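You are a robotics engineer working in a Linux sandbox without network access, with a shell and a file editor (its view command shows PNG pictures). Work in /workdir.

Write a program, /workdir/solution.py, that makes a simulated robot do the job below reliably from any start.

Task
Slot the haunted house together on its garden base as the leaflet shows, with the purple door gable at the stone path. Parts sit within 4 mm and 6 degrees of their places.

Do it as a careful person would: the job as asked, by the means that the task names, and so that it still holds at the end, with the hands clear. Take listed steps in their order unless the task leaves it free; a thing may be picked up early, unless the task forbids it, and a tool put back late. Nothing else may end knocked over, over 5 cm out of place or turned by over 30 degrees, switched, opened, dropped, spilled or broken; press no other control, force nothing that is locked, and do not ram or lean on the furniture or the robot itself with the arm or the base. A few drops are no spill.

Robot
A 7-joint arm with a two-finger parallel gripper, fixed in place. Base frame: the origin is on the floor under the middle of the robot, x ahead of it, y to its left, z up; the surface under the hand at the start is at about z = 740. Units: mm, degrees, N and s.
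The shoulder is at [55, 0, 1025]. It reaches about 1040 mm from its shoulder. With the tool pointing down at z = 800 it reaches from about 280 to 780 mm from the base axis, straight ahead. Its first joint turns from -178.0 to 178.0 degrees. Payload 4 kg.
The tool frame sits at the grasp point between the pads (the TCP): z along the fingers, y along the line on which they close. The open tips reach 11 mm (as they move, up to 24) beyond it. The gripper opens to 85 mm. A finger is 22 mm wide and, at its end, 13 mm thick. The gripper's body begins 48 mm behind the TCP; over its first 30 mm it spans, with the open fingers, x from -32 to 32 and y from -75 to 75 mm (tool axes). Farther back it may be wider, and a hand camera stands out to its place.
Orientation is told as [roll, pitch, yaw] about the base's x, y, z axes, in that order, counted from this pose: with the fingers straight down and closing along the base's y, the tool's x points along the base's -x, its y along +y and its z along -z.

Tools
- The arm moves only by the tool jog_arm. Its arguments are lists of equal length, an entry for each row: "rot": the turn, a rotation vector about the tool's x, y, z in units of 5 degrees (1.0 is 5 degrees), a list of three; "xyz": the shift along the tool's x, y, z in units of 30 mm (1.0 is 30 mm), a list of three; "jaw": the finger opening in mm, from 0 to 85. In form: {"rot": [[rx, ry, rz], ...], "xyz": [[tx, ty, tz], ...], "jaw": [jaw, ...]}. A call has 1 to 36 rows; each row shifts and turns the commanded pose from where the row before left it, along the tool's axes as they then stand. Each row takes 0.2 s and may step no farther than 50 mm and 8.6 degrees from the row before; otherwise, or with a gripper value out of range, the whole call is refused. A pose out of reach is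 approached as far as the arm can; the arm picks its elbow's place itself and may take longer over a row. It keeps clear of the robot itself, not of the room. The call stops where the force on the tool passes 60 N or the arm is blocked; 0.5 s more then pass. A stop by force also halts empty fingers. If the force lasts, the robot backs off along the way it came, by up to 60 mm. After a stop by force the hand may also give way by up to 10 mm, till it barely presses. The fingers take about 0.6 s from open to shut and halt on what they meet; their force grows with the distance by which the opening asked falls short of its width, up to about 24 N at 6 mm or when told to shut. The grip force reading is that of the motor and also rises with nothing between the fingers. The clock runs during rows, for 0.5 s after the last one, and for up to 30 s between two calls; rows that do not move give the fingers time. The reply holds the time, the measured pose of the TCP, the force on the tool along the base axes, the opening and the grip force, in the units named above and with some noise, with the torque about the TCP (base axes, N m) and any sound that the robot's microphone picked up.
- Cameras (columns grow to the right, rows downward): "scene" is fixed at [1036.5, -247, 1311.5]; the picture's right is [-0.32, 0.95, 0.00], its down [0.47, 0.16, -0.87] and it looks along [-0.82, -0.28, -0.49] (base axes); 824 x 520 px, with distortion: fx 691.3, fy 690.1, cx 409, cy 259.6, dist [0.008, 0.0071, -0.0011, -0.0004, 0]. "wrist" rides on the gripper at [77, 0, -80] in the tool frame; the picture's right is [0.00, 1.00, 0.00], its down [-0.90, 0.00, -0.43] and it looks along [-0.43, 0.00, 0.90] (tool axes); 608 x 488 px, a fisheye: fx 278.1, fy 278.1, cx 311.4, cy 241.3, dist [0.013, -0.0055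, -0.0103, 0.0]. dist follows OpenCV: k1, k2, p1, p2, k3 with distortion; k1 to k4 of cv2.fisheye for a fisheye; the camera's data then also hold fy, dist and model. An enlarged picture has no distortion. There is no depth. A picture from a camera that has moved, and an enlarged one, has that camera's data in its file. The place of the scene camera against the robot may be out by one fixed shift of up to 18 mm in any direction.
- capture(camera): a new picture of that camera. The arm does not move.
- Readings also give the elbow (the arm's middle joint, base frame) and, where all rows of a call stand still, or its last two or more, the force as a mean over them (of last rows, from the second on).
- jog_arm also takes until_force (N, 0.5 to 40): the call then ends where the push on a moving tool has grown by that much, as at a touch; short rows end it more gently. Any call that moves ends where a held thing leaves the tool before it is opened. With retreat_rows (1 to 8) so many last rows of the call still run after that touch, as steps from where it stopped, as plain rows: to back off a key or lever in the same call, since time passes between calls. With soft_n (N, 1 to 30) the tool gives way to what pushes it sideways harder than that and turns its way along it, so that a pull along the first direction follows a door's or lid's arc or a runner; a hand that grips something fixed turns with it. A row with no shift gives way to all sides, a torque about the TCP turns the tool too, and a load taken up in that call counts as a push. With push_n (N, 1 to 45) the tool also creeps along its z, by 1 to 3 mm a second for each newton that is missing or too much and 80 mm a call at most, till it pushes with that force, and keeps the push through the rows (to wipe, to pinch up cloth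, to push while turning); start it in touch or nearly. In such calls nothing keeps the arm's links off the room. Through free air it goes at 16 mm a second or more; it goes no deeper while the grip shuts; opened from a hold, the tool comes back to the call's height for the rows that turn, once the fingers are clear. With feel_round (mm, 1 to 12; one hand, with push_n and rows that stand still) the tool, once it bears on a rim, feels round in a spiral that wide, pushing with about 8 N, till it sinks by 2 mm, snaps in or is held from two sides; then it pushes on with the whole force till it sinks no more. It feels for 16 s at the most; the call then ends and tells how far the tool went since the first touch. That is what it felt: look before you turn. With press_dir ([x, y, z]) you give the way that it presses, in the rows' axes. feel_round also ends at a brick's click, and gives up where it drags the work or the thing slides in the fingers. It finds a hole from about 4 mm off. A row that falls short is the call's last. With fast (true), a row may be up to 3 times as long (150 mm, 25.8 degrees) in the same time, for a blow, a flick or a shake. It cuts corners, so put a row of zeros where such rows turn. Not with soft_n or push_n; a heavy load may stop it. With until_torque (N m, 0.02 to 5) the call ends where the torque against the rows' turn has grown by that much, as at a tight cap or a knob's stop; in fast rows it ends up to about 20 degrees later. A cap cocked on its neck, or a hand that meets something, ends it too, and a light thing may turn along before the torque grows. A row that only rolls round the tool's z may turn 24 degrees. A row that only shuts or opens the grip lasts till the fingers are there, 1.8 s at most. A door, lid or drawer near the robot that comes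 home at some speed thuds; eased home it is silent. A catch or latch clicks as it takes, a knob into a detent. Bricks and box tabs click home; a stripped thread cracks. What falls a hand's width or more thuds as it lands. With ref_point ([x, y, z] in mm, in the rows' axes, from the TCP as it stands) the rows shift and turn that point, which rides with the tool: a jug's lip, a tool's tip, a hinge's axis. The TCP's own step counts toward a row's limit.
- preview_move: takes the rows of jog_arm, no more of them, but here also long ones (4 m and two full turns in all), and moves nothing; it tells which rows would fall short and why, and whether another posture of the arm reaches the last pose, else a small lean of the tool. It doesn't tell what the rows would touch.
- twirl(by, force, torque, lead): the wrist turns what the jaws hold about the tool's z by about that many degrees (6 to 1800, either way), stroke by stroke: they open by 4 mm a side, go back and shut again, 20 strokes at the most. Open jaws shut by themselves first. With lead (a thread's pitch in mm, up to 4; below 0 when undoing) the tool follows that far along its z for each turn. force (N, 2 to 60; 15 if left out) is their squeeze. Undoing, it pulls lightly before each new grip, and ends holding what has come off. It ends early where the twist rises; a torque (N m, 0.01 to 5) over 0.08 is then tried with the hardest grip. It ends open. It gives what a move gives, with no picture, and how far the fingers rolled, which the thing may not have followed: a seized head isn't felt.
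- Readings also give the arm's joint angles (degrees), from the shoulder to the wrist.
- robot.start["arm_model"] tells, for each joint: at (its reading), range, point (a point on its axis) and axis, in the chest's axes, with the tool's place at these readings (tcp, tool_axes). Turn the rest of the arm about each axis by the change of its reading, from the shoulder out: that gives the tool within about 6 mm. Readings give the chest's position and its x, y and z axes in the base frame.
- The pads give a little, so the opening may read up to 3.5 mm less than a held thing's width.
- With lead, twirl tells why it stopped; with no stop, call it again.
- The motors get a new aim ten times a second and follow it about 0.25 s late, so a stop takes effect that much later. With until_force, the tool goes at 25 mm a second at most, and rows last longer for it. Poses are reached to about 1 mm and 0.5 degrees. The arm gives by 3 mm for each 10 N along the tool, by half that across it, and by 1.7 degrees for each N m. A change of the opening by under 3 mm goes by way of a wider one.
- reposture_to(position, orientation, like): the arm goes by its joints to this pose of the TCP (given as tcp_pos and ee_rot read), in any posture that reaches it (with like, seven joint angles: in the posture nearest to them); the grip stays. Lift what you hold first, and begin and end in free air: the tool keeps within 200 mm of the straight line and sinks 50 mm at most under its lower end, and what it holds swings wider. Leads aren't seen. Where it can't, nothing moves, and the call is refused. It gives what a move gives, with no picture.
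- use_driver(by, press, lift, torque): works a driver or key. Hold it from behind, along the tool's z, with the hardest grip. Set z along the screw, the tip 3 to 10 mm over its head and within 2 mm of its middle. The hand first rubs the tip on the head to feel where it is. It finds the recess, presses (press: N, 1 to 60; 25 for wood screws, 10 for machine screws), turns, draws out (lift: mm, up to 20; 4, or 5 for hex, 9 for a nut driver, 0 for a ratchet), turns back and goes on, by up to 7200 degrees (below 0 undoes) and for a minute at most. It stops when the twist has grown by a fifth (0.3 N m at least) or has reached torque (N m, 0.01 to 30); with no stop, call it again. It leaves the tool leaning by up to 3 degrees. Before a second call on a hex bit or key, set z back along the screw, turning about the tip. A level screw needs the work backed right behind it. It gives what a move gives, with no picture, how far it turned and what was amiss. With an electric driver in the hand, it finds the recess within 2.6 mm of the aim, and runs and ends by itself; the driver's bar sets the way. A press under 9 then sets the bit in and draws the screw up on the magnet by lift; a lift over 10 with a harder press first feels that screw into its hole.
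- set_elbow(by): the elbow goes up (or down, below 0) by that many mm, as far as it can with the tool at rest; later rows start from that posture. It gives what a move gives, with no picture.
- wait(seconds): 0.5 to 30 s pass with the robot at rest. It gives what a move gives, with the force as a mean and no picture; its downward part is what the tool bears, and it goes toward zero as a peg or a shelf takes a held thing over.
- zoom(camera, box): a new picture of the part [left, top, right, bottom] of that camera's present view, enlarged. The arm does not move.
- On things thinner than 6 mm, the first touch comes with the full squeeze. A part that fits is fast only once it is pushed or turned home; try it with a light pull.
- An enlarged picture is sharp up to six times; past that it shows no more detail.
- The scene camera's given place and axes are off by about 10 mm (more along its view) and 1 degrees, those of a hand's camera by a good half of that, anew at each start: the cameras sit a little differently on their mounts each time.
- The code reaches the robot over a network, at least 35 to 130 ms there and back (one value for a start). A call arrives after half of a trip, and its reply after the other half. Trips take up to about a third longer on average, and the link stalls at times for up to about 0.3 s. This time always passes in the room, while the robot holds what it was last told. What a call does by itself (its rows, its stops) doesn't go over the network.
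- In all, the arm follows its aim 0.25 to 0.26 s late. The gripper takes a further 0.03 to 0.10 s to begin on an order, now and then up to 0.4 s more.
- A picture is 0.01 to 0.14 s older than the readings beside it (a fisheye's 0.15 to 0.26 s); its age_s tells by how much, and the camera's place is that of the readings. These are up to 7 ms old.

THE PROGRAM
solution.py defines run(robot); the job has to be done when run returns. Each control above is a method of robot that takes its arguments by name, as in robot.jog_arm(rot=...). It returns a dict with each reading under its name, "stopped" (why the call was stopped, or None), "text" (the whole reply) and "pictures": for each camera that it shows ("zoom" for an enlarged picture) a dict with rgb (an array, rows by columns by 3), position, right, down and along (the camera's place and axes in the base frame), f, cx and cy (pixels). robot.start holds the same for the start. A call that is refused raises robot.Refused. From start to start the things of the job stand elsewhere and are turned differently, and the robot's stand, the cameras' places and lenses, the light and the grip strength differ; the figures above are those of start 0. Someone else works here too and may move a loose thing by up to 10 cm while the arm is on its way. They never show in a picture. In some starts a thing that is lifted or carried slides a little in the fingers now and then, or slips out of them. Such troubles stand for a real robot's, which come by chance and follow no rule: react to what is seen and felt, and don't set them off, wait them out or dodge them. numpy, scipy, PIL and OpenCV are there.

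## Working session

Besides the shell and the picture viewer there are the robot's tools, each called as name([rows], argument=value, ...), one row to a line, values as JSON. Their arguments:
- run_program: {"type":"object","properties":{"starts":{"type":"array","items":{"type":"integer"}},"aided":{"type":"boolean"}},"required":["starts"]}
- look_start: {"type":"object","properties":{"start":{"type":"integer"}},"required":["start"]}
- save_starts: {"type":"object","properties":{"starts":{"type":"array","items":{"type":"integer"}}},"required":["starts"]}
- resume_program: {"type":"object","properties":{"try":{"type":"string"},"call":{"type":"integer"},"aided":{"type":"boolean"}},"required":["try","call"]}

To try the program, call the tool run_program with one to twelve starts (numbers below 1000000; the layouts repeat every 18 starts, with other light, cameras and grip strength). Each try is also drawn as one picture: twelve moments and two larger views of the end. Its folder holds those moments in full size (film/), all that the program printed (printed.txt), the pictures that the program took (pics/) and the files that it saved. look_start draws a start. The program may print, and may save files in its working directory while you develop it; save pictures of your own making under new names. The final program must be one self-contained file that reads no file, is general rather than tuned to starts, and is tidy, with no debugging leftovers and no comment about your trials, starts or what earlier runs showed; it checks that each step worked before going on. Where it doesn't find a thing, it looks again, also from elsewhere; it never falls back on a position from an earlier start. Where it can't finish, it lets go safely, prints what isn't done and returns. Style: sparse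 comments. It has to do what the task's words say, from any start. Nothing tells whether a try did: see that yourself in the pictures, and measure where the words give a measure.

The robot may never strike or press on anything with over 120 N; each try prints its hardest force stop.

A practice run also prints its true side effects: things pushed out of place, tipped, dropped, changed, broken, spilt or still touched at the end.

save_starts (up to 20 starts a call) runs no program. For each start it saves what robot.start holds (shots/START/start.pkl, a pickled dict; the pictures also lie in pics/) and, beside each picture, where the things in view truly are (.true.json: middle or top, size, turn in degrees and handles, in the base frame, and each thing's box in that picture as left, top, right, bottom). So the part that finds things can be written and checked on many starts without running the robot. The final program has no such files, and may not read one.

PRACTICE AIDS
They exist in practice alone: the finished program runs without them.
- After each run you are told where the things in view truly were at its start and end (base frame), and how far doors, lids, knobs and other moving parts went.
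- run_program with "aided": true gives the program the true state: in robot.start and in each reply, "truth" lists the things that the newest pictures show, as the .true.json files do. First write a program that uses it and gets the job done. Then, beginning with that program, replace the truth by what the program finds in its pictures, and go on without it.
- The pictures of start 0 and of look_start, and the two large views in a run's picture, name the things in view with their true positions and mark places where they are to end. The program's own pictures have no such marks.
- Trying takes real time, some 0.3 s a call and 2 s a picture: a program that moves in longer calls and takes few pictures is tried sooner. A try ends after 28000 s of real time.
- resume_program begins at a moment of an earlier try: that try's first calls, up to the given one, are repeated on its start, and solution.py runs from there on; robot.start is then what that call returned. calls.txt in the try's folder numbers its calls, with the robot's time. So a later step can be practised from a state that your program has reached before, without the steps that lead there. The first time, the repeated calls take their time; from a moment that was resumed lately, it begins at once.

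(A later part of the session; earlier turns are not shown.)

```bash
cd /workdir; cat dev/vision.py
```

```text
"""Slots the haunted house together on its garden base."""
from collections import namedtuple
from functools import cache

import cv2
import numpy as np
from scipy.ndimage import gaussian_filter, map_coordinates
from scipy.spatial.transform import Rotation


# ---------------------------------------------------------------- poses

def pose(at=(0, 0, 0), turn=(0, 0, 0)):
    T = np.eye(4)
    T[:3, :3] = Rotation.from_rotvec(turn, degrees=True).as_matrix()
    T[:3, 3] = at
    return T


def flat(x, y, z, yaw=0):
    return pose((x, y, z), (0, 0, yaw))


def carry(T, points):
    return np.asarray(points, float) @ T[:3, :3].T + T[:3, 3]


def inv(T):
    return np.linalg.inv(T)


def turn_of(T):
    return Rotation.from_matrix(T[:3, :3]).as_rotvec(degrees=True)


def vector_of(T):
    return np.r_[T[:3, 3], turn_of(T)]


def bearing(v):
    return np.degrees(np.arctan2(v[1], v[0]))


def raised(T, height):
    return pose((0, 0, height)) @ T


def wrap(angle):
    return (angle + 180) % 360 - 180


def norm(v):
    return np.linalg.norm(v, axis=-1)


# ---------------------------------------------------------------- the kit

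def tint(rgb):
    """Log colour as two chroma values and a brightness."""
    r, g, b = np.moveaxis(np.log(np.asarray(rgb, np.float32) + 10), -1, 0)
    return np.stack([r - g, b - g, (r + g + b) / 3], -1)


# Two values: as the colour looks on a plate that stands, and on one that lies.
PALETTE = dict(green=[(85, 125, 70)], wood=[(190, 135, 88)], pumpkin=[(225, 100, 45)], stone=[(200, 188, 170)],
               rim=[(38, 32, 22), (76, 62, 50)], slate=[(52, 48, 52)], cap=[(72, 66, 70)], brick=[(115, 45, 30)],
               grey=[(54, 55, 46), (115, 115, 117)], purple=[(48, 33, 52), (100, 73, 131)],
               orange=[(88, 46, 14), (183, 107, 47)], white=[(110, 98, 76), (196, 198, 183)],
               bark=[(41, 28, 15), (82, 65, 52)], yellow=[(118, 103, 30), (187, 168, 58)],
               black=[(25, 22, 16), (43, 41, 40)])
COLOUR = {name: i for i, name in enumerate(PALETTE)}
TINTS = tint([(shades[0], shades[-1]) for shades in PALETTE.values()])
SPREAD = np.array([0.13, 0.18, 0.45], np.float32)
UPRIGHT = pose(turn=(90, 0, 0))


def mirrored(half):
    return np.array(half + [(-x, y) for x, y in half[::-1] if x], float)


def rounded(a, b, r):
    return np.array([((a - r) * sx + r * np.cos(t), (b - r) * sy + r * np.sin(t))
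                     for k, (sx, sy) in enumerate([(1, 1), (-1, 1), (-1, -1), (1, -1)])
                     for t in np.radians(90 * k + np.arange(4) * 30)])


def oblong(x0, x1, y0, y1):
    return np.array([(x0, y0), (x1, y0), (x1, y1), (x0, y1)], float)


def within(outline, points):
    a, b = outline, np.roll(outline, -1, 0)
    x, y = points[:, :1], points[:, 1:2]
    rise = np.where(b[:, 1] == a[:, 1], 1e-9, b[:, 1] - a[:, 1])
    cut = ((a[:, 1] > y) != (b[:, 1] > y)) & (x < a[:, 0] + (y - a[:, 1]) * (b[:, 0] - a[:, 0]) / rise)
    return cut.sum(1) % 2 == 1


def grid(outline, step, inset=4):
    low, high = outline.min(0), outline.max(0)
    xs, ys = (np.linspace(a + inset, b - inset, int((b - a) / step) + 1) for a, b in zip(low, high))
    points = np.array([(x, y) for x in xs for y in ys])
    return points[within(outline, points)]


class Prism:
    """An anticlockwise outline drawn out from low to high along the z of its frame."""

    def __init__(self, outline, low, high, face=None, rim=None, frame=np.eye(4), holes=(), step=3.0):
        self.outline, self.low, self.high, self.face, self.rim, self.frame = outline, low, high, face, rim, frame
        rows, up = [], np.array([0, 0, 1.0])
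        for loop in [outline] + [hole[::-1] for hole in holes]:
            sides = np.roll(loop, -1, 0) - loop
            headings = np.array([bearing(side) for side in sides])
            bends = abs(wrap(headings - np.roll(headings, 1)))
            for a, b, *ends in zip(loop, loop + sides, bends, np.roll(bends, -1)):
                length = norm(b - a)
                along = np.r_[(b - a) / length, 0]
                out = np.cross(along, up)
                n = int(round(length / step)) if length > 2 else 0
                for k in range(n):
                    for z, sign in ((low, -1), (high, 1)):
                        p = np.r_[a + (b - a) * (k + 0.5) / n, z]
                        if face:
                            rows.append([*p, *along, *-out, *up * sign, COLOUR[face], 8])
                        if rim:
                            rows.append([*p, *along, *-up * sign, *out, COLOUR[rim], high - low])
                n = max(3, int((high - low) / step)) if rim else 0
                for k in range(n):
                    for end, sign, bend in zip((a, b), (1, -1), ends):
                        p = np.r_[end, low + (high - low) * (k + 1) / (n + 1)]
                        if bend > 32:
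                            rows.append([*p, *up, *along * sign, *out, COLOUR[rim], length])
        # A row: point, tangent, way into its surface, that surface's normal, colour and breadth.
        self.edges = placed(frame, np.array(rows, float).reshape(-1, 14))

    def skin(self):
        rim = np.vstack([np.linspace(a, b, int(norm(b - a) / 3) + 2) for a, b in zip(self.outline, np.roll(self.outline, -1, 0))])
        layers = [(grid(self.outline, 3, 1), z) for z in (self.low, self.high)]
        layers += [(rim, z) for z in np.linspace(self.low, self.high, int((self.high - self.low) / 4.1) + 2)]
        return carry(self.frame, np.vstack([np.c_[points, np.full(len(points), z)] for points, z in layers]))

    def tiles(self, size):
        """Rows of point, normal times area, and colour that cover the coloured surfaces."""
        rows, depth, loop = [], self.high - self.low, np.vstack([self.outline, self.outline[:1]])
        if self.face:
            points = grid(self.outline, size, min(size / 3, 5))
            area = cv2.contourArea(self.outline.astype(np.float32)) / len(points)
            rows += [(*p, z, 0, 0, sign * area, COLOUR[self.face]) for p in points
                     for z, sign in ((self.low, -1), (self.high, 1))]
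        if self.rim:
            way = np.r_[0, np.cumsum(norm(np.diff(loop, axis=0)))]
            stops, n = np.linspace(0, way[-1], 2 * max(int(way[-1] / size), 8) + 1), int(depth / size) + 1
            ring = np.c_[np.interp(stops, way, loop[:, 0]), np.interp(stops, way, loop[:, 1])]
            rows += [(*p, self.low + depth * (k + 0.5) / n, dy, -dx, 0, COLOUR[self.rim])
                     for p, (dx, dy) in zip(ring[1::2], np.diff(ring[::2], axis=0) * depth / n) for k in range(n)]
        rows = np.array(rows)
        return np.c_[carry(self.frame, rows[:, :3]), rows[:, 3:6] @ self.frame[:3, :3].T, rows[:, 6]]

    def hides(self, T, points, eye):
        back = inv(T @ self.frame)
        p = carry(back, points)
        ray = carry(back, eye) - p
        rise = np.where(abs(ray[:, 2]) < 1e-6, 1e-6, ray[:, 2])
        t = np.sort(np.c_[self.low - p[:, 2], self.high - p[:, 2]] / rise[:, None], 1).clip(0, 1)
        some = np.flatnonzero(t[:, 1] > t[:, 0])
        start = p[some, :2] + t[some, :1] * ray[some, :2]
        span = ((t[some, 1:] - t[some, :1]) * ray[some, :2])[:, None]
        side = np.roll(self.outline, -1, 0) - self.outline
        gap = self.outline - start[:, None]
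        det = span[..., 0] * side[:, 1] - span[..., 1] * side[:, 0] + 1e-12
        u = (gap[..., 0] * side[:, 1] - gap[..., 1] * side[:, 0]) / det
        v = (gap[..., 0] * span[..., 1] - gap[..., 1] * span[..., 0]) / det
        hidden = np.zeros(len(p), bool)
        hidden[some] = ((u > 0) & (u < 1) & (v > 0) & (v < 1)).any(1) | within(self.outline, start)
        return hidden


def placed(T, edges):
    moved = edges.copy()
    moved[:, :12] = (edges[:, :12].reshape(-1, 4, 3) @ T[:3, :3].T).reshape(-1, 12)
    moved[:, :3] += T[:3, 3]
    return moved


def plate(half, colour):
    return [Prism(mirrored(half), -2, 2, colour, 'rim', UPRIGHT, step=2.5)]


def tab(w):
    return [(w - 2.2, -11.5), (w, -9.3), (w, 0)]


GABLE = tab(20) + [(55, 0), (55, 62), (46.8, 70.9), (44.3, 66.6), (44.3, 35.2), (39.7, 35.2), (39.7, 75.3),
                   (37.6, 81), (0, 122)]
SIDE = [(33.1, 0), (35.6, 6), (35.6, 35.5), (40.4, 35.5), (40.4, 6), (42.9, 0), (51, 0), (51, 70)]
GHOST = tab(11) + [(17, 0), (15.7, 21.4), (22, 27.7), (23, 32.8), (20, 33.8), (15.2, 31.4), (14.3, 43.6),
                   (12.8, 47.8), (10.1, 51.4), (5.4, 54.4), (0, 55.4)]
TREE = tab(11) + [(13.8, 0), (13.7, 2), (6.9, 13.9), (6.5, 36.3), (19.9, 47.7), (25.8, 64.1), (23.7, 65.5),
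                  (16.9, 51.8), (6.4, 44.7), (6.2, 60.2), (17.9, 77), (16.7, 81), (6.1, 68.8), (6, 75.8), (0, 92)]
ROOF = [(0, 66.1), (60.6, 0), (62.8, 2.1), (0, 70.5), (-62.8, 2.1), (-60.6, 0)]
SLOTS = {'window gable': (-28, 56, 20), 'door gable': (-28, -20, 20), 'ghost': (60, -48, 11), 'tree': (68, 30, 11)}
# What is printed on the plates: colour, middle and half size.
PRINTS = {'window gable': [('yellow', 0, 55, 12, 16)],
          'door gable': [('yellow', -23, 55, 7, 9), ('yellow', 23, 55, 7, 9), ('yellow', 0, 83, 9, 9), ('black', 0, 21, 12, 21)],
          'side': [('yellow', -16, 40, 9, 12), ('yellow', 16, 40, 9, 12)],
          'ghost': [('black', -5.5, 41, 3, 4), ('black', 5.5, 41, 3, 4), ('black', 0, 31, 3, 4)]}
THICK, PLAY = 16.0, 0.8

SHAPES = {
    'base': [Prism(rounded(100, 75, 10), -THICK, 0, 'green',
                   holes=[oblong(x - w - 1.5, x + w + 1.5, y - 3.4, y + 3.4) for x, y, w in SLOTS.values()])],
    'rack': [Prism(rounded(61, 95, 6), -THICK, 0, 'wood', step=4)],
    'window gable': plate(GABLE, 'grey'),
    'door gable': plate(GABLE, 'purple'),
    'side': plate(SIDE, 'orange'),
    'ghost': plate(GHOST, 'white'),
    'tree': plate(TREE, 'bark'),
    'roof': [Prism(np.array(ROOF), -52, 52, None, 'slate', UPRIGHT),
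             Prism(oblong(-9, 9, -9, 9), 61, 94.8, None, 'brick'),
             Prism(oblong(-10, 10, -10, 10), 94.8, 97.3, 'cap')],
}


class Thing:
    """A body whose pose is kept relative to whatever it stands in."""

    def __init__(self, kind, local, parent=None):
        self.kind, self.local, self.parent = kind, local, parent
        self.prisms = SHAPES[kind]
        self.corners = np.vstack([carry(p.frame, np.c_[p.outline, np.full(len(p.outline), z)])
                                  for p in self.prisms for z in (p.low, p.high)])
        self.middle = (self.corners.min(0) + self.corners.max(0)) / 2
        self.skin = np.vstack([prism.skin() for prism in self.prisms])

    @property
    def T(self):
        return self.parent.T @ self.local if self.parent else self.local

    @property
    def hinge(self):
        """A level frame in the middle of the thing."""
        return pose(carry(self.T, self.middle))

    def put(self, T, parent):
        self.local, self.parent = (inv(parent.T) @ T if parent else T), parent


class Relief:
    """The height of the highest thing over each spot of the table."""

    def __init__(self, things, centre, floor):
        self.corner, self.map = centre[:2] - 700, np.full((700, 700), floor, np.float32)
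        for thing in things:
            points = carry(thing.T, thing.skin)
            np.maximum.at(self.map, self.cells(points), points[:, 2])
        self.map = cv2.dilate(self.map, np.ones((3, 3)))

    def cells(self, points):
        return tuple(np.moveaxis(((points[..., :2] - self.corner) / 2).astype(int).clip(0, 699), -1, 0))

    def gaps(self, points):
        return points[..., 2] - self.map[self.cells(points)]


def tip_of(opening):
    return 25 - 13 * (opening / 85) ** 2


def hand_shape(tool, opening):
    """The fingers and the palm as blocks that hide things."""
    gap, tip = opening / 2, tip_of(opening)
    blocks = [Prism(oblong(-34, 34, -75, 75), -120, -46)]
    for near, far, x, z in ((0.2, 9, 12.5, tip), (5, 19, 15, tip - 3), (4, 42, 21, tip - 24)):
        blocks += [Prism(oblong(-x, x, gap + near, gap + far), -50, z),
                   Prism(oblong(-x, x, -gap - far, -gap - near), -50, z)]
    return [(block, tool) for block in blocks]


@cache
def hand_points(opening):
    """Points that fill the fingers, knuckles, palm, camera and wrist, in the tool's frame."""
    gap, tip, span = opening / 2, tip_of(opening), min(opening / 2 + 46, 75)
    boxes = [((-11, 11), (gap, gap + 12), (-20, tip)), ((-11, 11), (-gap - 12, -gap), (-20, tip)),
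             ((-20, 20), (-span, span), (-60, -20)), ((-29, 29), (-40, 40), (-80, -48)),
             ((35, 95), (-45, 45), (-95, -70)), ((-45, 45), (-30, 30), (-250, -100))]
    return np.vstack([np.stack(np.meshgrid(*(np.linspace(a, b, 2 + int((b - a) / 8)) for a, b in box)), -1).reshape(-1, 3)
                      for box in boxes])


# ---------------------------------------------------------------- seeing

class Camera:
    def __init__(self):
        self.mount = np.eye(4)
        self.cast = np.zeros(3, np.float32)


class View:
    def __init__(self, picture, camera, blockers=()):
        self.picture, self.camera, self.blockers = picture, camera, list(blockers)
        self.rgb = picture['rgb'].astype(np.float32)
        self.size = np.array(self.rgb.shape[1::-1])
        self.given = np.eye(4)
        axes = np.stack([picture['right'], picture['down'], picture['along']], 1)
        self.given[:3, :3] = Rotation.from_matrix(axes).as_matrix()
        self.given[:3, 3] = picture['position']

    @property
    def T(self):
        return self.given @ self.camera.mount

    def project(self, points, T=None):
        pic = self.picture
        q = carry(inv(self.T if T is None else T), points)
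        xy = q[..., :2] / np.maximum(q[..., 2:], 1e-3)
        r2 = (xy ** 2).sum(-1, keepdims=True) + 1e-12
        if pic.get('model') == 'fisheye':
            a = np.arctan(np.sqrt(r2))
            xy = xy * a * (1 + sum(k * a ** (2 * i + 2) for i, k in enumerate(pic['dist']))) / np.sqrt(r2)
            xy = np.where(a > 1.1, 99, xy)
        elif 'dist' in pic:
            k1, k2 = pic['dist'][:2]
            xy = xy * (1 + k1 * np.minimum(r2, 1) + k2 * np.minimum(r2, 1) ** 2)
        return xy * (pic['f'], pic.get('fy', pic['f'])) + (pic['cx'], pic['cy'])

    def shows(self, uv, border=1):
        return ((uv > border) & (uv < self.size - 1 - border)).all(-1)

    def sample(self, uv, blur=0):
        rgb = cv2.GaussianBlur(self.rgb, (0, 0), blur) if blur else self.rgb
        return np.stack([map_coordinates(rgb[..., c], [uv[..., 1], uv[..., 0]], order=1, mode='nearest')
                         for c in range(3)], -1)

    def unlike(self, rgb, colour):
        dull, bright = np.moveaxis(TINTS[colour], -2, 0)
        off, span = (tint(rgb) - self.camera.cast - dull) / SPREAD, (bright - dull) / SPREAD
        shade = ((off * span).sum(-1) / ((span ** 2).sum(-1) + 1e-6)).clip(0, 1)
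        return ((off - shade[..., None] * span) ** 2).sum(-1)

    def covered(self, things):
        """The pixels that show the hand or these things."""
        mask = np.zeros(self.rgb.shape[:2], np.uint8)
< truncated lines 344-376 >
...int(span / step) + 5
        s = np.arange(-n, n + 1) * step
        rgb = self.sample(at[:, None] + s[None, :, None] * out[:, None], max(0.7, 0.6 * step))
        slope = norm(rgb[:, 2:] - rgb[:, :-2])
        level = norm(rgb[:, 2:] + rgb[:, :-2]) / 2 + 25
        unlike = self.unlike(rgb, edges[:, 12].astype(int)[:, None])
        inner, outer = unlike[:, :-6], unlike[:, 6:]
        a, b, c = slope[:, 1:-3], slope[:, 2:-2], slope[:, 3:-1]
        contrast = b / level[:, 2:-2]
        worth = contrast / (contrast + 0.15) * np.exp(-inner / 8) * np.where(outer > inner + 1, 1, 0.5)
        worth *= (b >= a) & (b > c) & (contrast > 0.04)
        return s[3:-3] + step * np.clip((a - c) / np.minimum(2 * (a - 2 * b + c), -1e-6), -0.5, 0.5), worth

    def scale(self, edges):
        return self.picture['f'] / norm(edges[:, :3] - self.T[:3, 3])

    def match(self, edges, reach):
        """For each sample, where within reach (mm) its surface's colour ends."""
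        (at, out), scale = self.across(edges), self.scale(edges)
        span = np.maximum(reach * scale, 1.5)[:, None]
        s, worth = self.profile(edges, at, out, span.max(), max(0.75, np.median(span) / 14))
        worth *= np.exp(-0.4 * (s / span) ** 2) * (abs(s) <= span + 0.4)
        best = np.arange(len(edges)), worth.argmax(1)
        return at + s[best][:, None] * out, out, scale, worth[best] > 0.1


def family(thing, world):
    return [t for t in world if thing in (t, t.parent)]


def vote(views, thing, world, spread):
    """Shifts and turns a thing over the table, by up to spread, to where its edges have most support."""
    hinge, nudges = thing.hinge, np.diag([spread, spread, 0.6 * spread])
    line = np.linspace(-1, 1, 21)
    grid = np.stack(np.meshgrid(line, line, line), -1).reshape(-1, 3)
    support = -0.01 * norm(grid)
    for view in views:
        edges = view.outline(family(thing, world), world)
        if len(edges) < 12:
            continue
        at, out = view.across(edges)
        points = carry(inv(hinge), edges[:, :3])
        rates = np.array([((view.project(carry(hinge @ flat(x, y, 0, yaw), points)) - at) * out).sum(1) * 20
                          for x, y, yaw in nudges / 20])
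        step = max(0.75, 0.3 * np.median(view.scale(edges)))
        _, worth = view.profile(edges, at, out, min(abs(rates).sum(0).max(), 150), step)
        width = np.maximum(0.04 * norm(rates.T) / step, 1)[:, None]
        worth = np.max([np.roll(worth, k, 1) * np.exp(-0.5 * (k / width) ** 2) for k in range(-6, 7)], 0)
        for row, rate in zip(worth, rates.T):
            support += np.interp(grid @ rate / step, np.arange(len(row)) - len(row) // 2, row, 0, 0)
    x, y, yaw = grid[support.argmax()] @ nudges
    thing.put(hinge @ flat(x, y, 0, yaw) @ inv(hinge) @ thing.T, thing.parent)


def fit(views, thing, world, slack, reaches, hinge=None, with_mount=False):
    """Fits a thing's pose, and its parts with it, to the edges in these views.

    slack is how far it may be off along and about the axes of hinge. Returns the
    share of the edges that were found where the fit puts them.
    """
    group, hinge = family(thing, world), thing.hinge if hinge is None else hinge
    camera, first, first_mount = views[0].camera, inv(hinge) @ thing.T, views[0].camera.mount
    slack = np.r_[slack, [8, 8, 8, 1.5, 1.5, 1.5] if with_mount else np.zeros(6)]
    free, own = np.flatnonzero(slack), np.concatenate([prism.edges[:, 12] for prism in thing.prisms])
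    x, share = np.zeros(12), 0.0
    for reach in reaches:
        sights, notes, total = [], [], 0.1
        for view in views:
            edges = view.outline(group, world)
            if len(edges):
                spot, out, scale, ok = view.match(edges, reach)
                # Edges that run one way in a picture count about as much as those that run the other way.
                upright, mine = abs(out[:, 0]) > abs(out[:, 1]), np.isin(edges[:, 12], own)
                weight = np.where(mine, 1, 0.3)
                weight /= np.where(upright, weight[upright].sum(), weight[~upright].sum()) + 12
                total += weight.sum()
                sights.append((view, carry(inv(thing.T), edges[ok, :3]), spot[ok], out[ok]))
                notes += list(np.c_[scale, weight, np.where(mine, 0.1, PLAY)][ok])
        if len(notes) < 12:
            return 0.0
        scale, weight, play = np.transpose(notes)

        def misses(x):
            T, mount = hinge @ pose(x[:3], x[3:6]) @ first, first_mount @ pose(x[6:9], x[9:])
            return np.concatenate([((v.project(carry(T, p), v.given @ mount if with_mount else None) - spot)
                                    * out).sum(1) for v, p, spot, out in sights])

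        for soft in (0.6, 0.3, 0.2, 0.15):
            miss = misses(x)
            J = np.stack([(misses(x + 0.01 * np.eye(12)[k]) - miss) / 0.01 for k in free], 1)
            width = np.maximum(np.maximum(soft * reach, play) * scale, 0.5)
            w = 30 * weight / (0.5 + (play * scale) ** 2) / (1 + (miss / width) ** 2) ** 2
            H = J.T @ (J * w[:, None]) + np.diag(slack[free] ** -2.0)
            x[free] -= np.linalg.solve(H, J.T @ (w * miss) + x[free] / slack[free] ** 2)
        thing.put(hinge @ pose(x[:3], x[3:6]) @ first, thing.parent)
        camera.mount = first_mount @ pose(x[6:9], x[9:])
        share = weight[abs(misses(x)) < np.maximum(np.maximum(0.45, play) * scale, 1.0)].sum() / total
    return share


def patches(kind):
    """Rows of point and colour by which a thing is known from afar; colour -1 - c means anything but c."""
    def ring(a, b, z, colour):
        return [(*p, z, -1 - COLOUR[colour]) for t in np.linspace(-0.9, 0.9, 6)
                for p in ((a, t * b), (-a, t * b), (t * a, b), (t * a, -b))]

    if kind == 'base':
        rows = [(x, y, 0, COLOUR['green']) for x, y in grid(oblong(-97, 97, -72, 72), 24) if x > -10 or y > -15]
        rows += [(x, y, 0, COLOUR['pumpkin']) for x in (-80, -72, -64) for y in (-46, -53)]
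        rows += [(x, y, 0, COLOUR['stone']) for x in (-32, -24) for y in (-28, -48, -68)]
        rows += ring(109, 84, 0, 'green')
    elif kind == 'rack':
        rows = [(x, y, 0, COLOUR['wood']) for x, y in grid(oblong(-59, 59, -93, 93), 26)] + ring(71, 105, 0, 'wood')
    elif kind == 'roof':
        rows = [(x, y, 70.7 - 1.09 * abs(x), COLOUR['slate']) for x, y in grid(oblong(-61, 61, -50, 50), 17)]
        rows += [(0, 0, z, COLOUR['brick']) for z in (76, 82)]
        rows += [(x, y, max(2, 70.7 - 1.09 * abs(x)), c) for x, y, _, c in ring(71, 60, 0, 'slate')]
    else:
        outline, edges = SHAPES[kind][0].outline, SHAPES[kind][0].edges
        colour, step = edges[0, 12], np.sqrt(cv2.contourArea(outline.astype(np.float32)) / 26)
        prints = PRINTS.get(kind, [])
        rows = [(x, 0, z, colour) for x, z in grid(outline, step)
                if not any(abs(x - a) < w + 1 and abs(z - b) < h + 1 for _, a, b, w, h in prints)]
        rows += [(a + u * w, 0, b + v * h, COLOUR[ink]) for ink, a, b, w, h in prints
                 for u, v in oblong(-0.45, 0.45, -0.45, 0.45)]
        halo = (edges[:, :3] - 6 * edges[:, 6:9])[(edges[:, 12] == colour) & (edges[:, 1] > 0)]
        halo = halo[~within(outline, halo[:, ::2])]
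        rows += [(x, 0, z, -1 - colour) for x, _, z in halo[::len(halo) // 20]]
    return np.array(rows, float)


def search(views, rows, centre, z, radius, cell=4.0, yaws=range(0, 360, 6)):
    """The level pose near centre at which these patches best match the pictures, and its score."""
    pad, n = int(150 / cell), int(radius / cell)
    line = np.arange(-n - pad, n + pad + 1) * cell
    ground = np.stack(np.meshgrid(line + centre[0], line + centre[1], indexing='ij'), -1)
    keys = [(int(c), 8 * round(h / 8)) for h, c in rows[:, 2:]]
    spots, likeness, maps = {}, {}, {}
    for colour, h in set(keys):
        plain = max(colour, -1 - colour)
        if h not in spots:
            points = np.dstack([ground, np.full(ground.shape[:2], z + h)])
            spots[h] = [v.project(points).astype(np.float32) for v in views]
        if plain not in likeness:
            likeness[plain] = [cv2.GaussianBlur(np.exp(-v.unlike(v.rgb, plain) / 4), (0, 0), 1.2) for v in views]
        total = sum(cv2.remap(like, uv, None, cv2.INTER_LINEAR) for like, uv in zip(likeness[plain], spots[h]))
        seen = sum(v.shows(uv) for v, uv in zip(views, spots[h]))
        maps[colour, h] = (total / np.maximum(seen, 1) * (1 if colour >= 0 else -1)).astype(np.float32)
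    best = (-np.inf, None)
    for yaw in yaws:
        score = np.zeros((2 * n + 1, 2 * n + 1), np.float32)
        for key, (i, j, _) in zip(keys, np.rint(carry(flat(0, 0, 0, yaw), rows[:, :3]) / cell).astype(int) + pad):
            score += maps[key][i:i + 2 * n + 1, j:j + 2 * n + 1]
        i, j = np.unravel_index(score.argmax(), score.shape)
        if score[i, j] > best[0]:
            best = (score[i, j], flat(*ground[i + pad, j + pad], z, yaw))
    return best[1], best[0] / (rows[:, 3] >= 0).sum()


def tiles_of(kind):
    size = np.sqrt(cv2.contourArea(SHAPES[kind][0].outline.astype(np.float32)) / 30) if kind != 'roof' else 24
    rows = np.vstack([prism.tiles(size) for prism in SHAPES[kind]])
    rows[rows[:, 6] == COLOUR['rim'], 3:6] *= RIMW
    for ink, a, b, w, h in PRINTS.get(kind, []):
        rows = rows[(abs(rows[:, 0] - a) > w + 1) | (abs(rows[:, 2] - b) > h + 1)]
        rows = np.vstack([rows] + [(a + u * w, 2 * side, b + v * h, 0, side * 2 * w * h, 0, COLOUR[ink])
                                   for u, v in ((-0.4, -0.4), (0.4, 0.4)) for side in (-1, 1)])
    return rows


class Evidence:
    """A view made straight, holding for some colours the log odds that a pixel shows them rather than its surroundings."""

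    def __init__(self, view, inks, known, centre, radius):
        self.eye, self.back = view.T[:3, 3].astype(np.float32), inv(view.T).astype(np.float32)
        distance = norm(centre - self.eye)
        self.f = float(min(view.picture['f'], 1.8 * distance))
        rays = np.dstack([*np.meshgrid(*[(np.arange(700) - 350) / self.f] * 2), np.ones((700, 700))])
        uv = view.project(carry(view.T, rays)).astype(np.float32)
        rgb = cv2.GaussianBlur(view.rgb, (0, 0), 0.3 * view.picture['f'] / self.f)
        rgb, covered = (cv2.remap(layer, uv, None, cv2.INTER_LINEAR) for layer in (rgb, view.covered(known).astype(np.float32)))
        free = (1 - 0.8 * covered) * (rgb.max(-1) > 12)
        rays = rays @ view.T[:3, :3].T
        ground = self.eye + rays * (centre[2] - self.eye[2]) / np.minimum(rays[..., 2:], -1e-3)
        shades = tint(rgb) / SPREAD
        bins = tuple(np.moveaxis(((shades - shades.min((0, 1))) * 3).astype(int), -1, 0))
        counts = np.zeros([b.max() + 1 for b in bins])
        np.add.at(counts, bins, free * (0.05 + (norm(ground - centre) < max(radius, 120))))
        common = gaussian_filter(counts / counts.sum() * 27, (0.9, 0.9, SMEAR), mode='constant')[bins] + FLOOR
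        sharp = (rgb.mean(-1) / 60).clip(SHARP, 3)
        odds = [free * np.log(MISS + GAIN * sharp * np.exp(-sharp * view.unlike(rgb, ink)) / common).clip(None, TOP) for ink in inks]
        self.layers = [np.array([cv2.GaussianBlur(layer.astype(np.float32), (0, 0), blur * self.f / distance) for layer in odds])
                       for blur in (2.0, 0.6)]

    def at(self, points, inks, level):
        x, y, z = np.moveaxis(points @ self.back[:3, :3].T + self.back[:3, 3], -1, 0)
        scale = self.f / np.maximum(z, 1)
        u, v = ((w * scale + 350.5).clip(0, 699).astype(np.int32) for w in (x, y))
        return self.layers[level].take((inks * 700 + v) * 700 + u)


def hunt(views, kind, known, relief, centre, radius):
    """Scores and poses, turned any way, at which a thing explains the pictures and rests on something."""
    rows, random = tiles_of(kind).astype(np.float32), np.random.default_rng(0)
    inks, which = np.unique(rows[:, 6].astype(int), return_inverse=True)
    which = which.astype(np.int32)
    sights = [Evidence(view, inks, known, centre, radius) for view in views]
    middle, area = rows[:, :3].mean(0), norm(rows[:, 3:6]).sum() / 2 * len(views)
    crest, trough = cv2.dilate(relief.map, np.ones((7, 7))), cv2.erode(relief.map, np.ones((7, 7)))

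    def score(turns, places, level):
        turns, places = turns.astype(np.float32), places.astype(np.float32)
        points, total = rows[:, :3] @ turns.swapaxes(1, 2) + places[:, None], 0
        for sight in sights:
            ray = ((sight.eye - places)[:, None] @ turns)[:, 0] - middle
            total += ((ray / norm(ray)[:, None] @ rows[:, 3:6].T).clip(0) * sight.at(points, which, level)).sum(1)
        cells = relief.cells(points)
        afloat = (points[..., 2] - crest[cells]).min(1) - (14 if kind == 'roof' else 3)
        sunk = (trough[cells] - points[..., 2]).max(1) - 3
        away = norm((places + turns @ middle - centre)[:, :2]) / radius
        return total / area - 0.03 * (afloat.clip(0) + sunk.clip(0)) - 0.2 * away ** 4

    spots = centre + random.normal(0, radius / 2, (400000, 3))
    spots[:, 2] = relief.map[relief.cells(spots)] + random.exponential(25, len(spots))
    odds = np.array([sum(sight.at(spots, ink, 1) for sight in sights) for ink in range(len(inks))]).clip(0.01) ** 3
    odds *= np.sqrt(np.bincount(which, norm(rows[:, 3:6])))[:, None]
    ink, spot = np.divmod(random.choice(odds.size, 40000, p=odds.ravel() / odds.sum()), len(spots))
    anchors = ((which == ink[:, None]) + random.random((len(ink), len(rows)))).argmax(1)
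    angles = random.uniform(-180, 180, (len(ink), 3))
    angles[::2, 1], angles[::4, 0] = random.choice([0, 90], len(ink) // 2), 0
    turns = Rotation.from_euler('yxz', angles, degrees=True).as_matrix()
    places = spots[spot] - (turns @ rows[anchors, :3, None])[..., 0]
    for count, level, sizes in ((1000, 0, np.geomspace(9, 3, 70)), (300, 1, np.geomspace(5, 0.7, 220))):
        scores = score(turns, places, level)
        keep = scores.argsort()[-count:]
        turns, places, scores = turns[keep], places[keep], scores[keep]
        for size in sizes:
            tried = Rotation.from_rotvec(random.normal(0, 1.8 * size, (count, 3)), degrees=True).as_matrix() @ turns
            there = places + (turns - tried) @ middle + random.normal(0, 0.6 * size, places.shape)
            new = score(tried, there, level)
            better = new > scores
            turns[better], places[better], scores[better] = tried[better], there[better], new[better]
    found, marks = [], []
    for k in scores.argsort()[::-1]:
        T = pose(places[k], Rotation.from_matrix(turns[k]).as_rotvec(degrees=True))
        mark = carry(T, [middle, middle + (0, 0, 30)])
        if len(found) < 8 and all(norm(mark - other).max() > 12 for other in marks):
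            found.append((scores[k], T))
            marks.append(mark)
    return found
SHARP, GAIN, MISS, FLOOR, TOP, SMEAR, RIMW = 0.7, 0.1, 0.2, 0.002, 2.5, 2.5, 2  #DEBUG
```

```bash
cd /workdir; sed -n 338,382p dev/vision.py; cat dev/arm.py
```

```text
        shade = ((off * span).sum(-1) / ((span ** 2).sum(-1) + 1e-6)).clip(0, 1)
        return ((off - shade[..., None] * span) ** 2).sum(-1)

    def covered(self, things):
        """The pixels that show the hand or these things."""
        mask = np.zeros(self.rgb.shape[:2], np.uint8)
        for prism, T in self.blockers + [(p, thing.T) for thing in things for p in thing.prisms]:
            uv = self.project(carry(T, prism.skin()))
            mask[tuple(uv[self.shows(uv)].astype(int).T[::-1])] = 1
        return cv2.morphologyEx(mask, cv2.MORPH_CLOSE, np.ones((9, 9))) > 0

    def clear(self, points, world):
        """Which points nothing hides."""
        free = np.ones(len(points), bool)
        for prism, T in self.blockers + [(p, thing.T) for thing in world for p in thing.prisms]:
            free[free] = ~prism.hides(T, points[free], self.T[:3, 3])
        return free

    def outline(self, things, world):
        """The edge samples of these things that ought to show."""
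        e = np.vstack([placed(thing.T, prism.edges) for thing in things for prism in thing.prisms])
        sight = self.T[:3, 3] - e[:, :3]
        e = e[((sight * e[:, 9:12]).sum(1) > 0.03 * norm(sight)) & self.shows(self.project(e[:, :3]), 6)]
        at, across = self.across(e)
        breadth = -((self.project(e[:, :3] + e[:, 6:9] * e[:, 13:]) - at) * across).sum(1)
        e = e[breadth > 4]
        return e[self.clear(e[:, :3] + 0.05 * e[:, 9:12] + 0.3 * e[:, 6:9], world)]

    def across(self, edges):
        """Where edge samples fall in the picture, and the way out of their surfaces."""
        at = self.project(edges[:, :3])
        along = self.project(edges[:, :3] + 0.5 * edges[:, 3:6]) - at
        out = np.c_[along[:, 1], -along[:, 0]] / (norm(along)[:, None] + 1e-9)
        inward = self.project(edges[:, :3] + 0.5 * edges[:, 6:9]) - at
        return at, out * -np.sign((out * inward).sum(1))[:, None]

    def profile(self, edges, at, out, span, step):
        """Along each sample's normal: the offsets (pixels) of steps out of its colour, and their worth."""
        n = int(span / step) + 5
        s = np.arange(-n, n + 1) * step
        rgb = self.sample(at[:, None] + s[None, :, None] * out[:, None], max(0.7, 0.6 * step))
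        slope = norm(rgb[:, 2:] - rgb[:, :-2])
        level = norm(rgb[:, 2:] + rgb[:, :-2]) / 2 + 25
        unlike = self.unlike(rgb, edges[:, 12].astype(int)[:, None])
        inner, outer = unlike[:, :-6], unlike[:, 6:]


# ---------------------------------------------------------------- moving

DOWN = pose(turn=(180, 0, 0))
REACH = 730.0
GIVE = np.array([0.15, 0.15, 0.3])


class Trouble(Exception):
    """A step did not work."""


class Stuck(Trouble):
    """A step did not work, and another try would not help."""


def tilt_of(T):
    return np.degrees(np.arccos(np.clip(-T[2, 2], -1, 1)))


def upward(T):
    """A frame at the tool whose y is the tool's and whose z is as near to straight up as the pads allow."""
    x = np.cross(T[:3, 1], (0, 0, 1))
    frame = T.copy()
    frame[:3, 0], frame[:3, 2] = x / norm(x), np.cross(x / norm(x), T[:3, 1])
    return frame


def lifted(T, height):
    return pose(height * upward(T)[:3, 2]) @ T


class Arm:
    def __init__(self, robot):
        self.robot, self.now = robot, robot.start
        self.offset = np.zeros(3)
        self.jaw = min(85.0, self.now['opening'])
        self.aim = self.T
        model = self.now['arm_model']
        self.shoulder = np.array([*model['point'][0][:2], 0]) + self.now['chest position']
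        self.hand = norm(np.subtract(model['tcp'], model['point'][5]))
        self.links = norm(np.diff(model['point'][1::2], axis=0))
        self.lens = inv(self.T) @ View(self.now['pictures']['wrist'], None).given

    @property
    def T(self):
        """The measured pose of the tool, in the frame in which the wrist camera's place is given."""
        T = pose(self.now['tcp_pos'] + self.offset)
        T[:3, :3] = Rotation.from_euler('xyz', self.now['ee_rot'], degrees=True).as_matrix() @ np.diag([-1, 1, -1])
        return T

    def align(self, tools, lenses):
        """Separates the camera's place on the hand from the offset between the two readings."""
        A = np.vstack([np.c_[T[:3, :3], np.eye(3)] for T in tools] + [np.c_[np.zeros((3, 3)), 0.1 * np.eye(3)]])
        b = np.concatenate([L[:3, 3] - T[:3, 3] for T, L in zip(tools, lenses)] + [np.zeros(3)])
        x = np.linalg.lstsq(A, b, rcond=None)[0]
        self.lens[:3, 3] = x[:3]
        self.offset = self.offset + x[3:]
        self.aim = pose(x[3:]) @ self.aim

    def stretch(self, T):
        return norm(T[:3, 3] - self.hand * T[:3, 2] - self.shoulder)

    def bend(self, T):
        """The angle between the forearm and the tool, with the elbow up."""
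        wrist = T[:3, 3] - self.hand * T[:3, 2] - self.shoulder
        upper, fore, span = *self.links, norm(wrist)
        slope = np.arcsin(wrist[2] / span) - np.arccos(np.clip((span ** 2 + fore ** 2 - upper ** 2) / (2 * span * fore), -1, 1))
        return np.degrees(np.arccos(np.r_[np.cos(slope) * wrist[:2] / norm(wrist[:2]), np.sin(slope)] @ T[:3, 2]))

    def twist(self, T):
        """How far the wrist is rolled from having the camera on the far side."""
        return wrap(bearing(T[:, 1]) + 90 - bearing(T[:3, 3] - self.shoulder))

    def drawn_in(self, T, limit=REACH - 8):
        wrist = T[:3, 3] - self.hand * T[:3, 2] - self.shoulder
        excess = norm(wrist[:2]) - np.sqrt(max(limit ** 2 - wrist[2] ** 2, 0))
        return pose((*(-wrist[:2] / norm(wrist[:2]) * max(excess, 0)), 0)) @ T

    def rows(self, poses):
        steps = [inv(a) @ b for a, b in zip([self.aim] + poses, poses)]
        return dict(rot=[(turn_of(s) / 5).tolist() for s in steps], xyz=[(s[:3, 3] / 30).tolist() for s in steps],
                    jaw=[float(self.jaw)] * len(steps))

    def can_pass(self, poses):
        legs = [self.path(a, b, 200, eased=False) for a, b in zip([self.aim] + poses, poses)]
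        try:
            reply = self.robot.preview_move(**self.rows([T for leg in legs for T in leg[::-1][::len(leg) // 6 + 1][::-1]]))
        except self.robot.Refused:
            return False
        print('    preview', reply['text'][:150])  #DEBUG
        return 'fall short' not in reply['text']

    def jog(self, poses, **options):
        """Runs through these poses. Returns why it stopped, if it did."""
        for k in range(0, len(poses), 36):
            chain = [self.aim] + poses[k:k + 36]
            self.now = self.robot.jog_arm(**self.rows(chain[1:]), **options)
            stop, self.aim = self.now['stopped'], chain[-1]
            if not stop and 'out of reach' in self.now['text']:
                stop = 'at the limit of its reach'
            if 'push_n' in options:
                self.aim = self.T @ pose(-GIVE * (self.now['contact_force'] @ self.T[:3, :3]))
            elif stop and 'as much as was asked' in stop:
                line = np.linspace(chain[0][:3, 3], chain[-1][:3, 3], 1000)
                self.aim = pose(line[norm(line - self.T[:3, 3]).argmin()] - self.aim[:3, 3]) @ self.aim
            elif stop or norm(self.T[:3, 3] - self.aim[:3, 3]) > 8:
                self.aim = self.T
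            if stop:
                return stop
        return None

    def path(self, a, b, step, eased=True):
        """Poses from a to b, rolling the way that keeps the wrist off its stop."""
        swing = self.twist(b) - self.twist(a) + wrap(bearing(b[:3, 3] - self.shoulder) - bearing(a[:3, 3] - self.shoulder))
        rest = turn_of(inv(a) @ flat(0, 0, 0, -swing) @ b)
        n = max(norm(b[:3, 3] - a[:3, 3]) / step, (abs(swing) + norm(rest)) / 8)
        n = int(n * 1.25 + 3 if eased else n + 1)
        speed = np.minimum(1, np.minimum(np.arange(n) + 0.3, np.arange(n)[::-1] + 0.1) / 1.7) if eased else np.ones(n)
        poses = []
        for t in np.cumsum(speed) / speed.sum():
            T = flat(0, 0, 0, t * swing) @ a @ pose(turn=t * rest)
            T[:3, 3] = a[:3, 3] + t * (b[:3, 3] - a[:3, 3])
            poses.append(T)
        return poses

    def follow(self, poses):
        stop = self.jog(poses + poses[-1:])
        if stop:
            raise Trouble('the arm was ' + stop)

    def move(self, T, step=30):
        self.follow(self.path(self.aim, T, step))

    def travel(self, T):
        """Rises to the height of T and goes across, or goes across first if T is lower."""
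        rise = T[2, 3] - self.aim[2, 3]
        corner = raised(self.aim, rise) if rise > 0 else raised(T, -rise)
        legs = [(self.aim, corner), (corner, T)] if abs(rise) > 4 else [(self.aim, T)]
        limit = max(REACH - 8, min(self.stretch(self.aim), REACH), min(self.stretch(T), REACH))
        self.follow([self.drawn_in(P, limit) for a, b in legs for P in self.path(a, b, 40)])

    def creep(self, T, force, step=5):
        """Goes straight to T unless something is touched first. Returns whether it was."""
        stop = self.jog(self.path(self.aim, T, step, eased=False), until_force=force)
        if stop and 'as much as was asked' not in stop:
            raise Trouble('the arm was ' + stop)
        return bool(stop)

    def settle(self, T, point=(0, 0, 0), within=0.6, tries=8):
        """Brings a point that rides with the tool to where T puts it."""
        for attempt in range(tries):
            askew = inv(T) @ self.T
            askew[:3, 3] = 0
            goal = T if norm(turn_of(askew)) > 0.6 else T @ pose(point - carry(askew, point))
            miss = carry(self.T, point) - carry(T, point)
            if norm(turn_of(askew)) < 0.6 and norm(miss[:2]) < within * (1 + attempt / 8) and abs(miss[2]) < 1.5:
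                return
            if attempt:
                slip = inv(self.aim) @ self.T
                self.aim = self.aim @ pose(0.5 * slip[:3, 3], turn_of(slip) * (abs(turn_of(slip)) > 0.33))
            if self.jog(self.path(self.aim, goal, 5, eased=False) + [goal @ pose((0, 0, 0.02))], until_force=5):
                return

    def straighten(self):
        """Leaves a posture with the shoulder thrown back or the elbow swung out."""
        joints = self.now['joint angles']
        if joints[1] < 0 or abs(joints[2]) > 50:
            way = bearing(self.T[:3, 3] - self.shoulder)
            T = flat(*self.shoulder[:2], 1080, way) @ flat(420, 0, 0) @ DOWN
            turn = Rotation.from_matrix(T[:3, :3] @ np.diag([-1, 1, -1])).as_euler('xyz', degrees=True)
            try:
                self.now = self.robot.reposture_to(position=T[:3, 3].tolist(), orientation=turn.tolist(),
                                                   like=[float(way), 15, 0, 85, 0, 80, 0])
                self.aim = self.T
            except self.robot.Refused as refusal:
                print('Keeping the first posture:', refusal)

    def grip(self, opening):
        self.jaw = opening
        self.jog([self.aim])
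        return self.now['opening']
```

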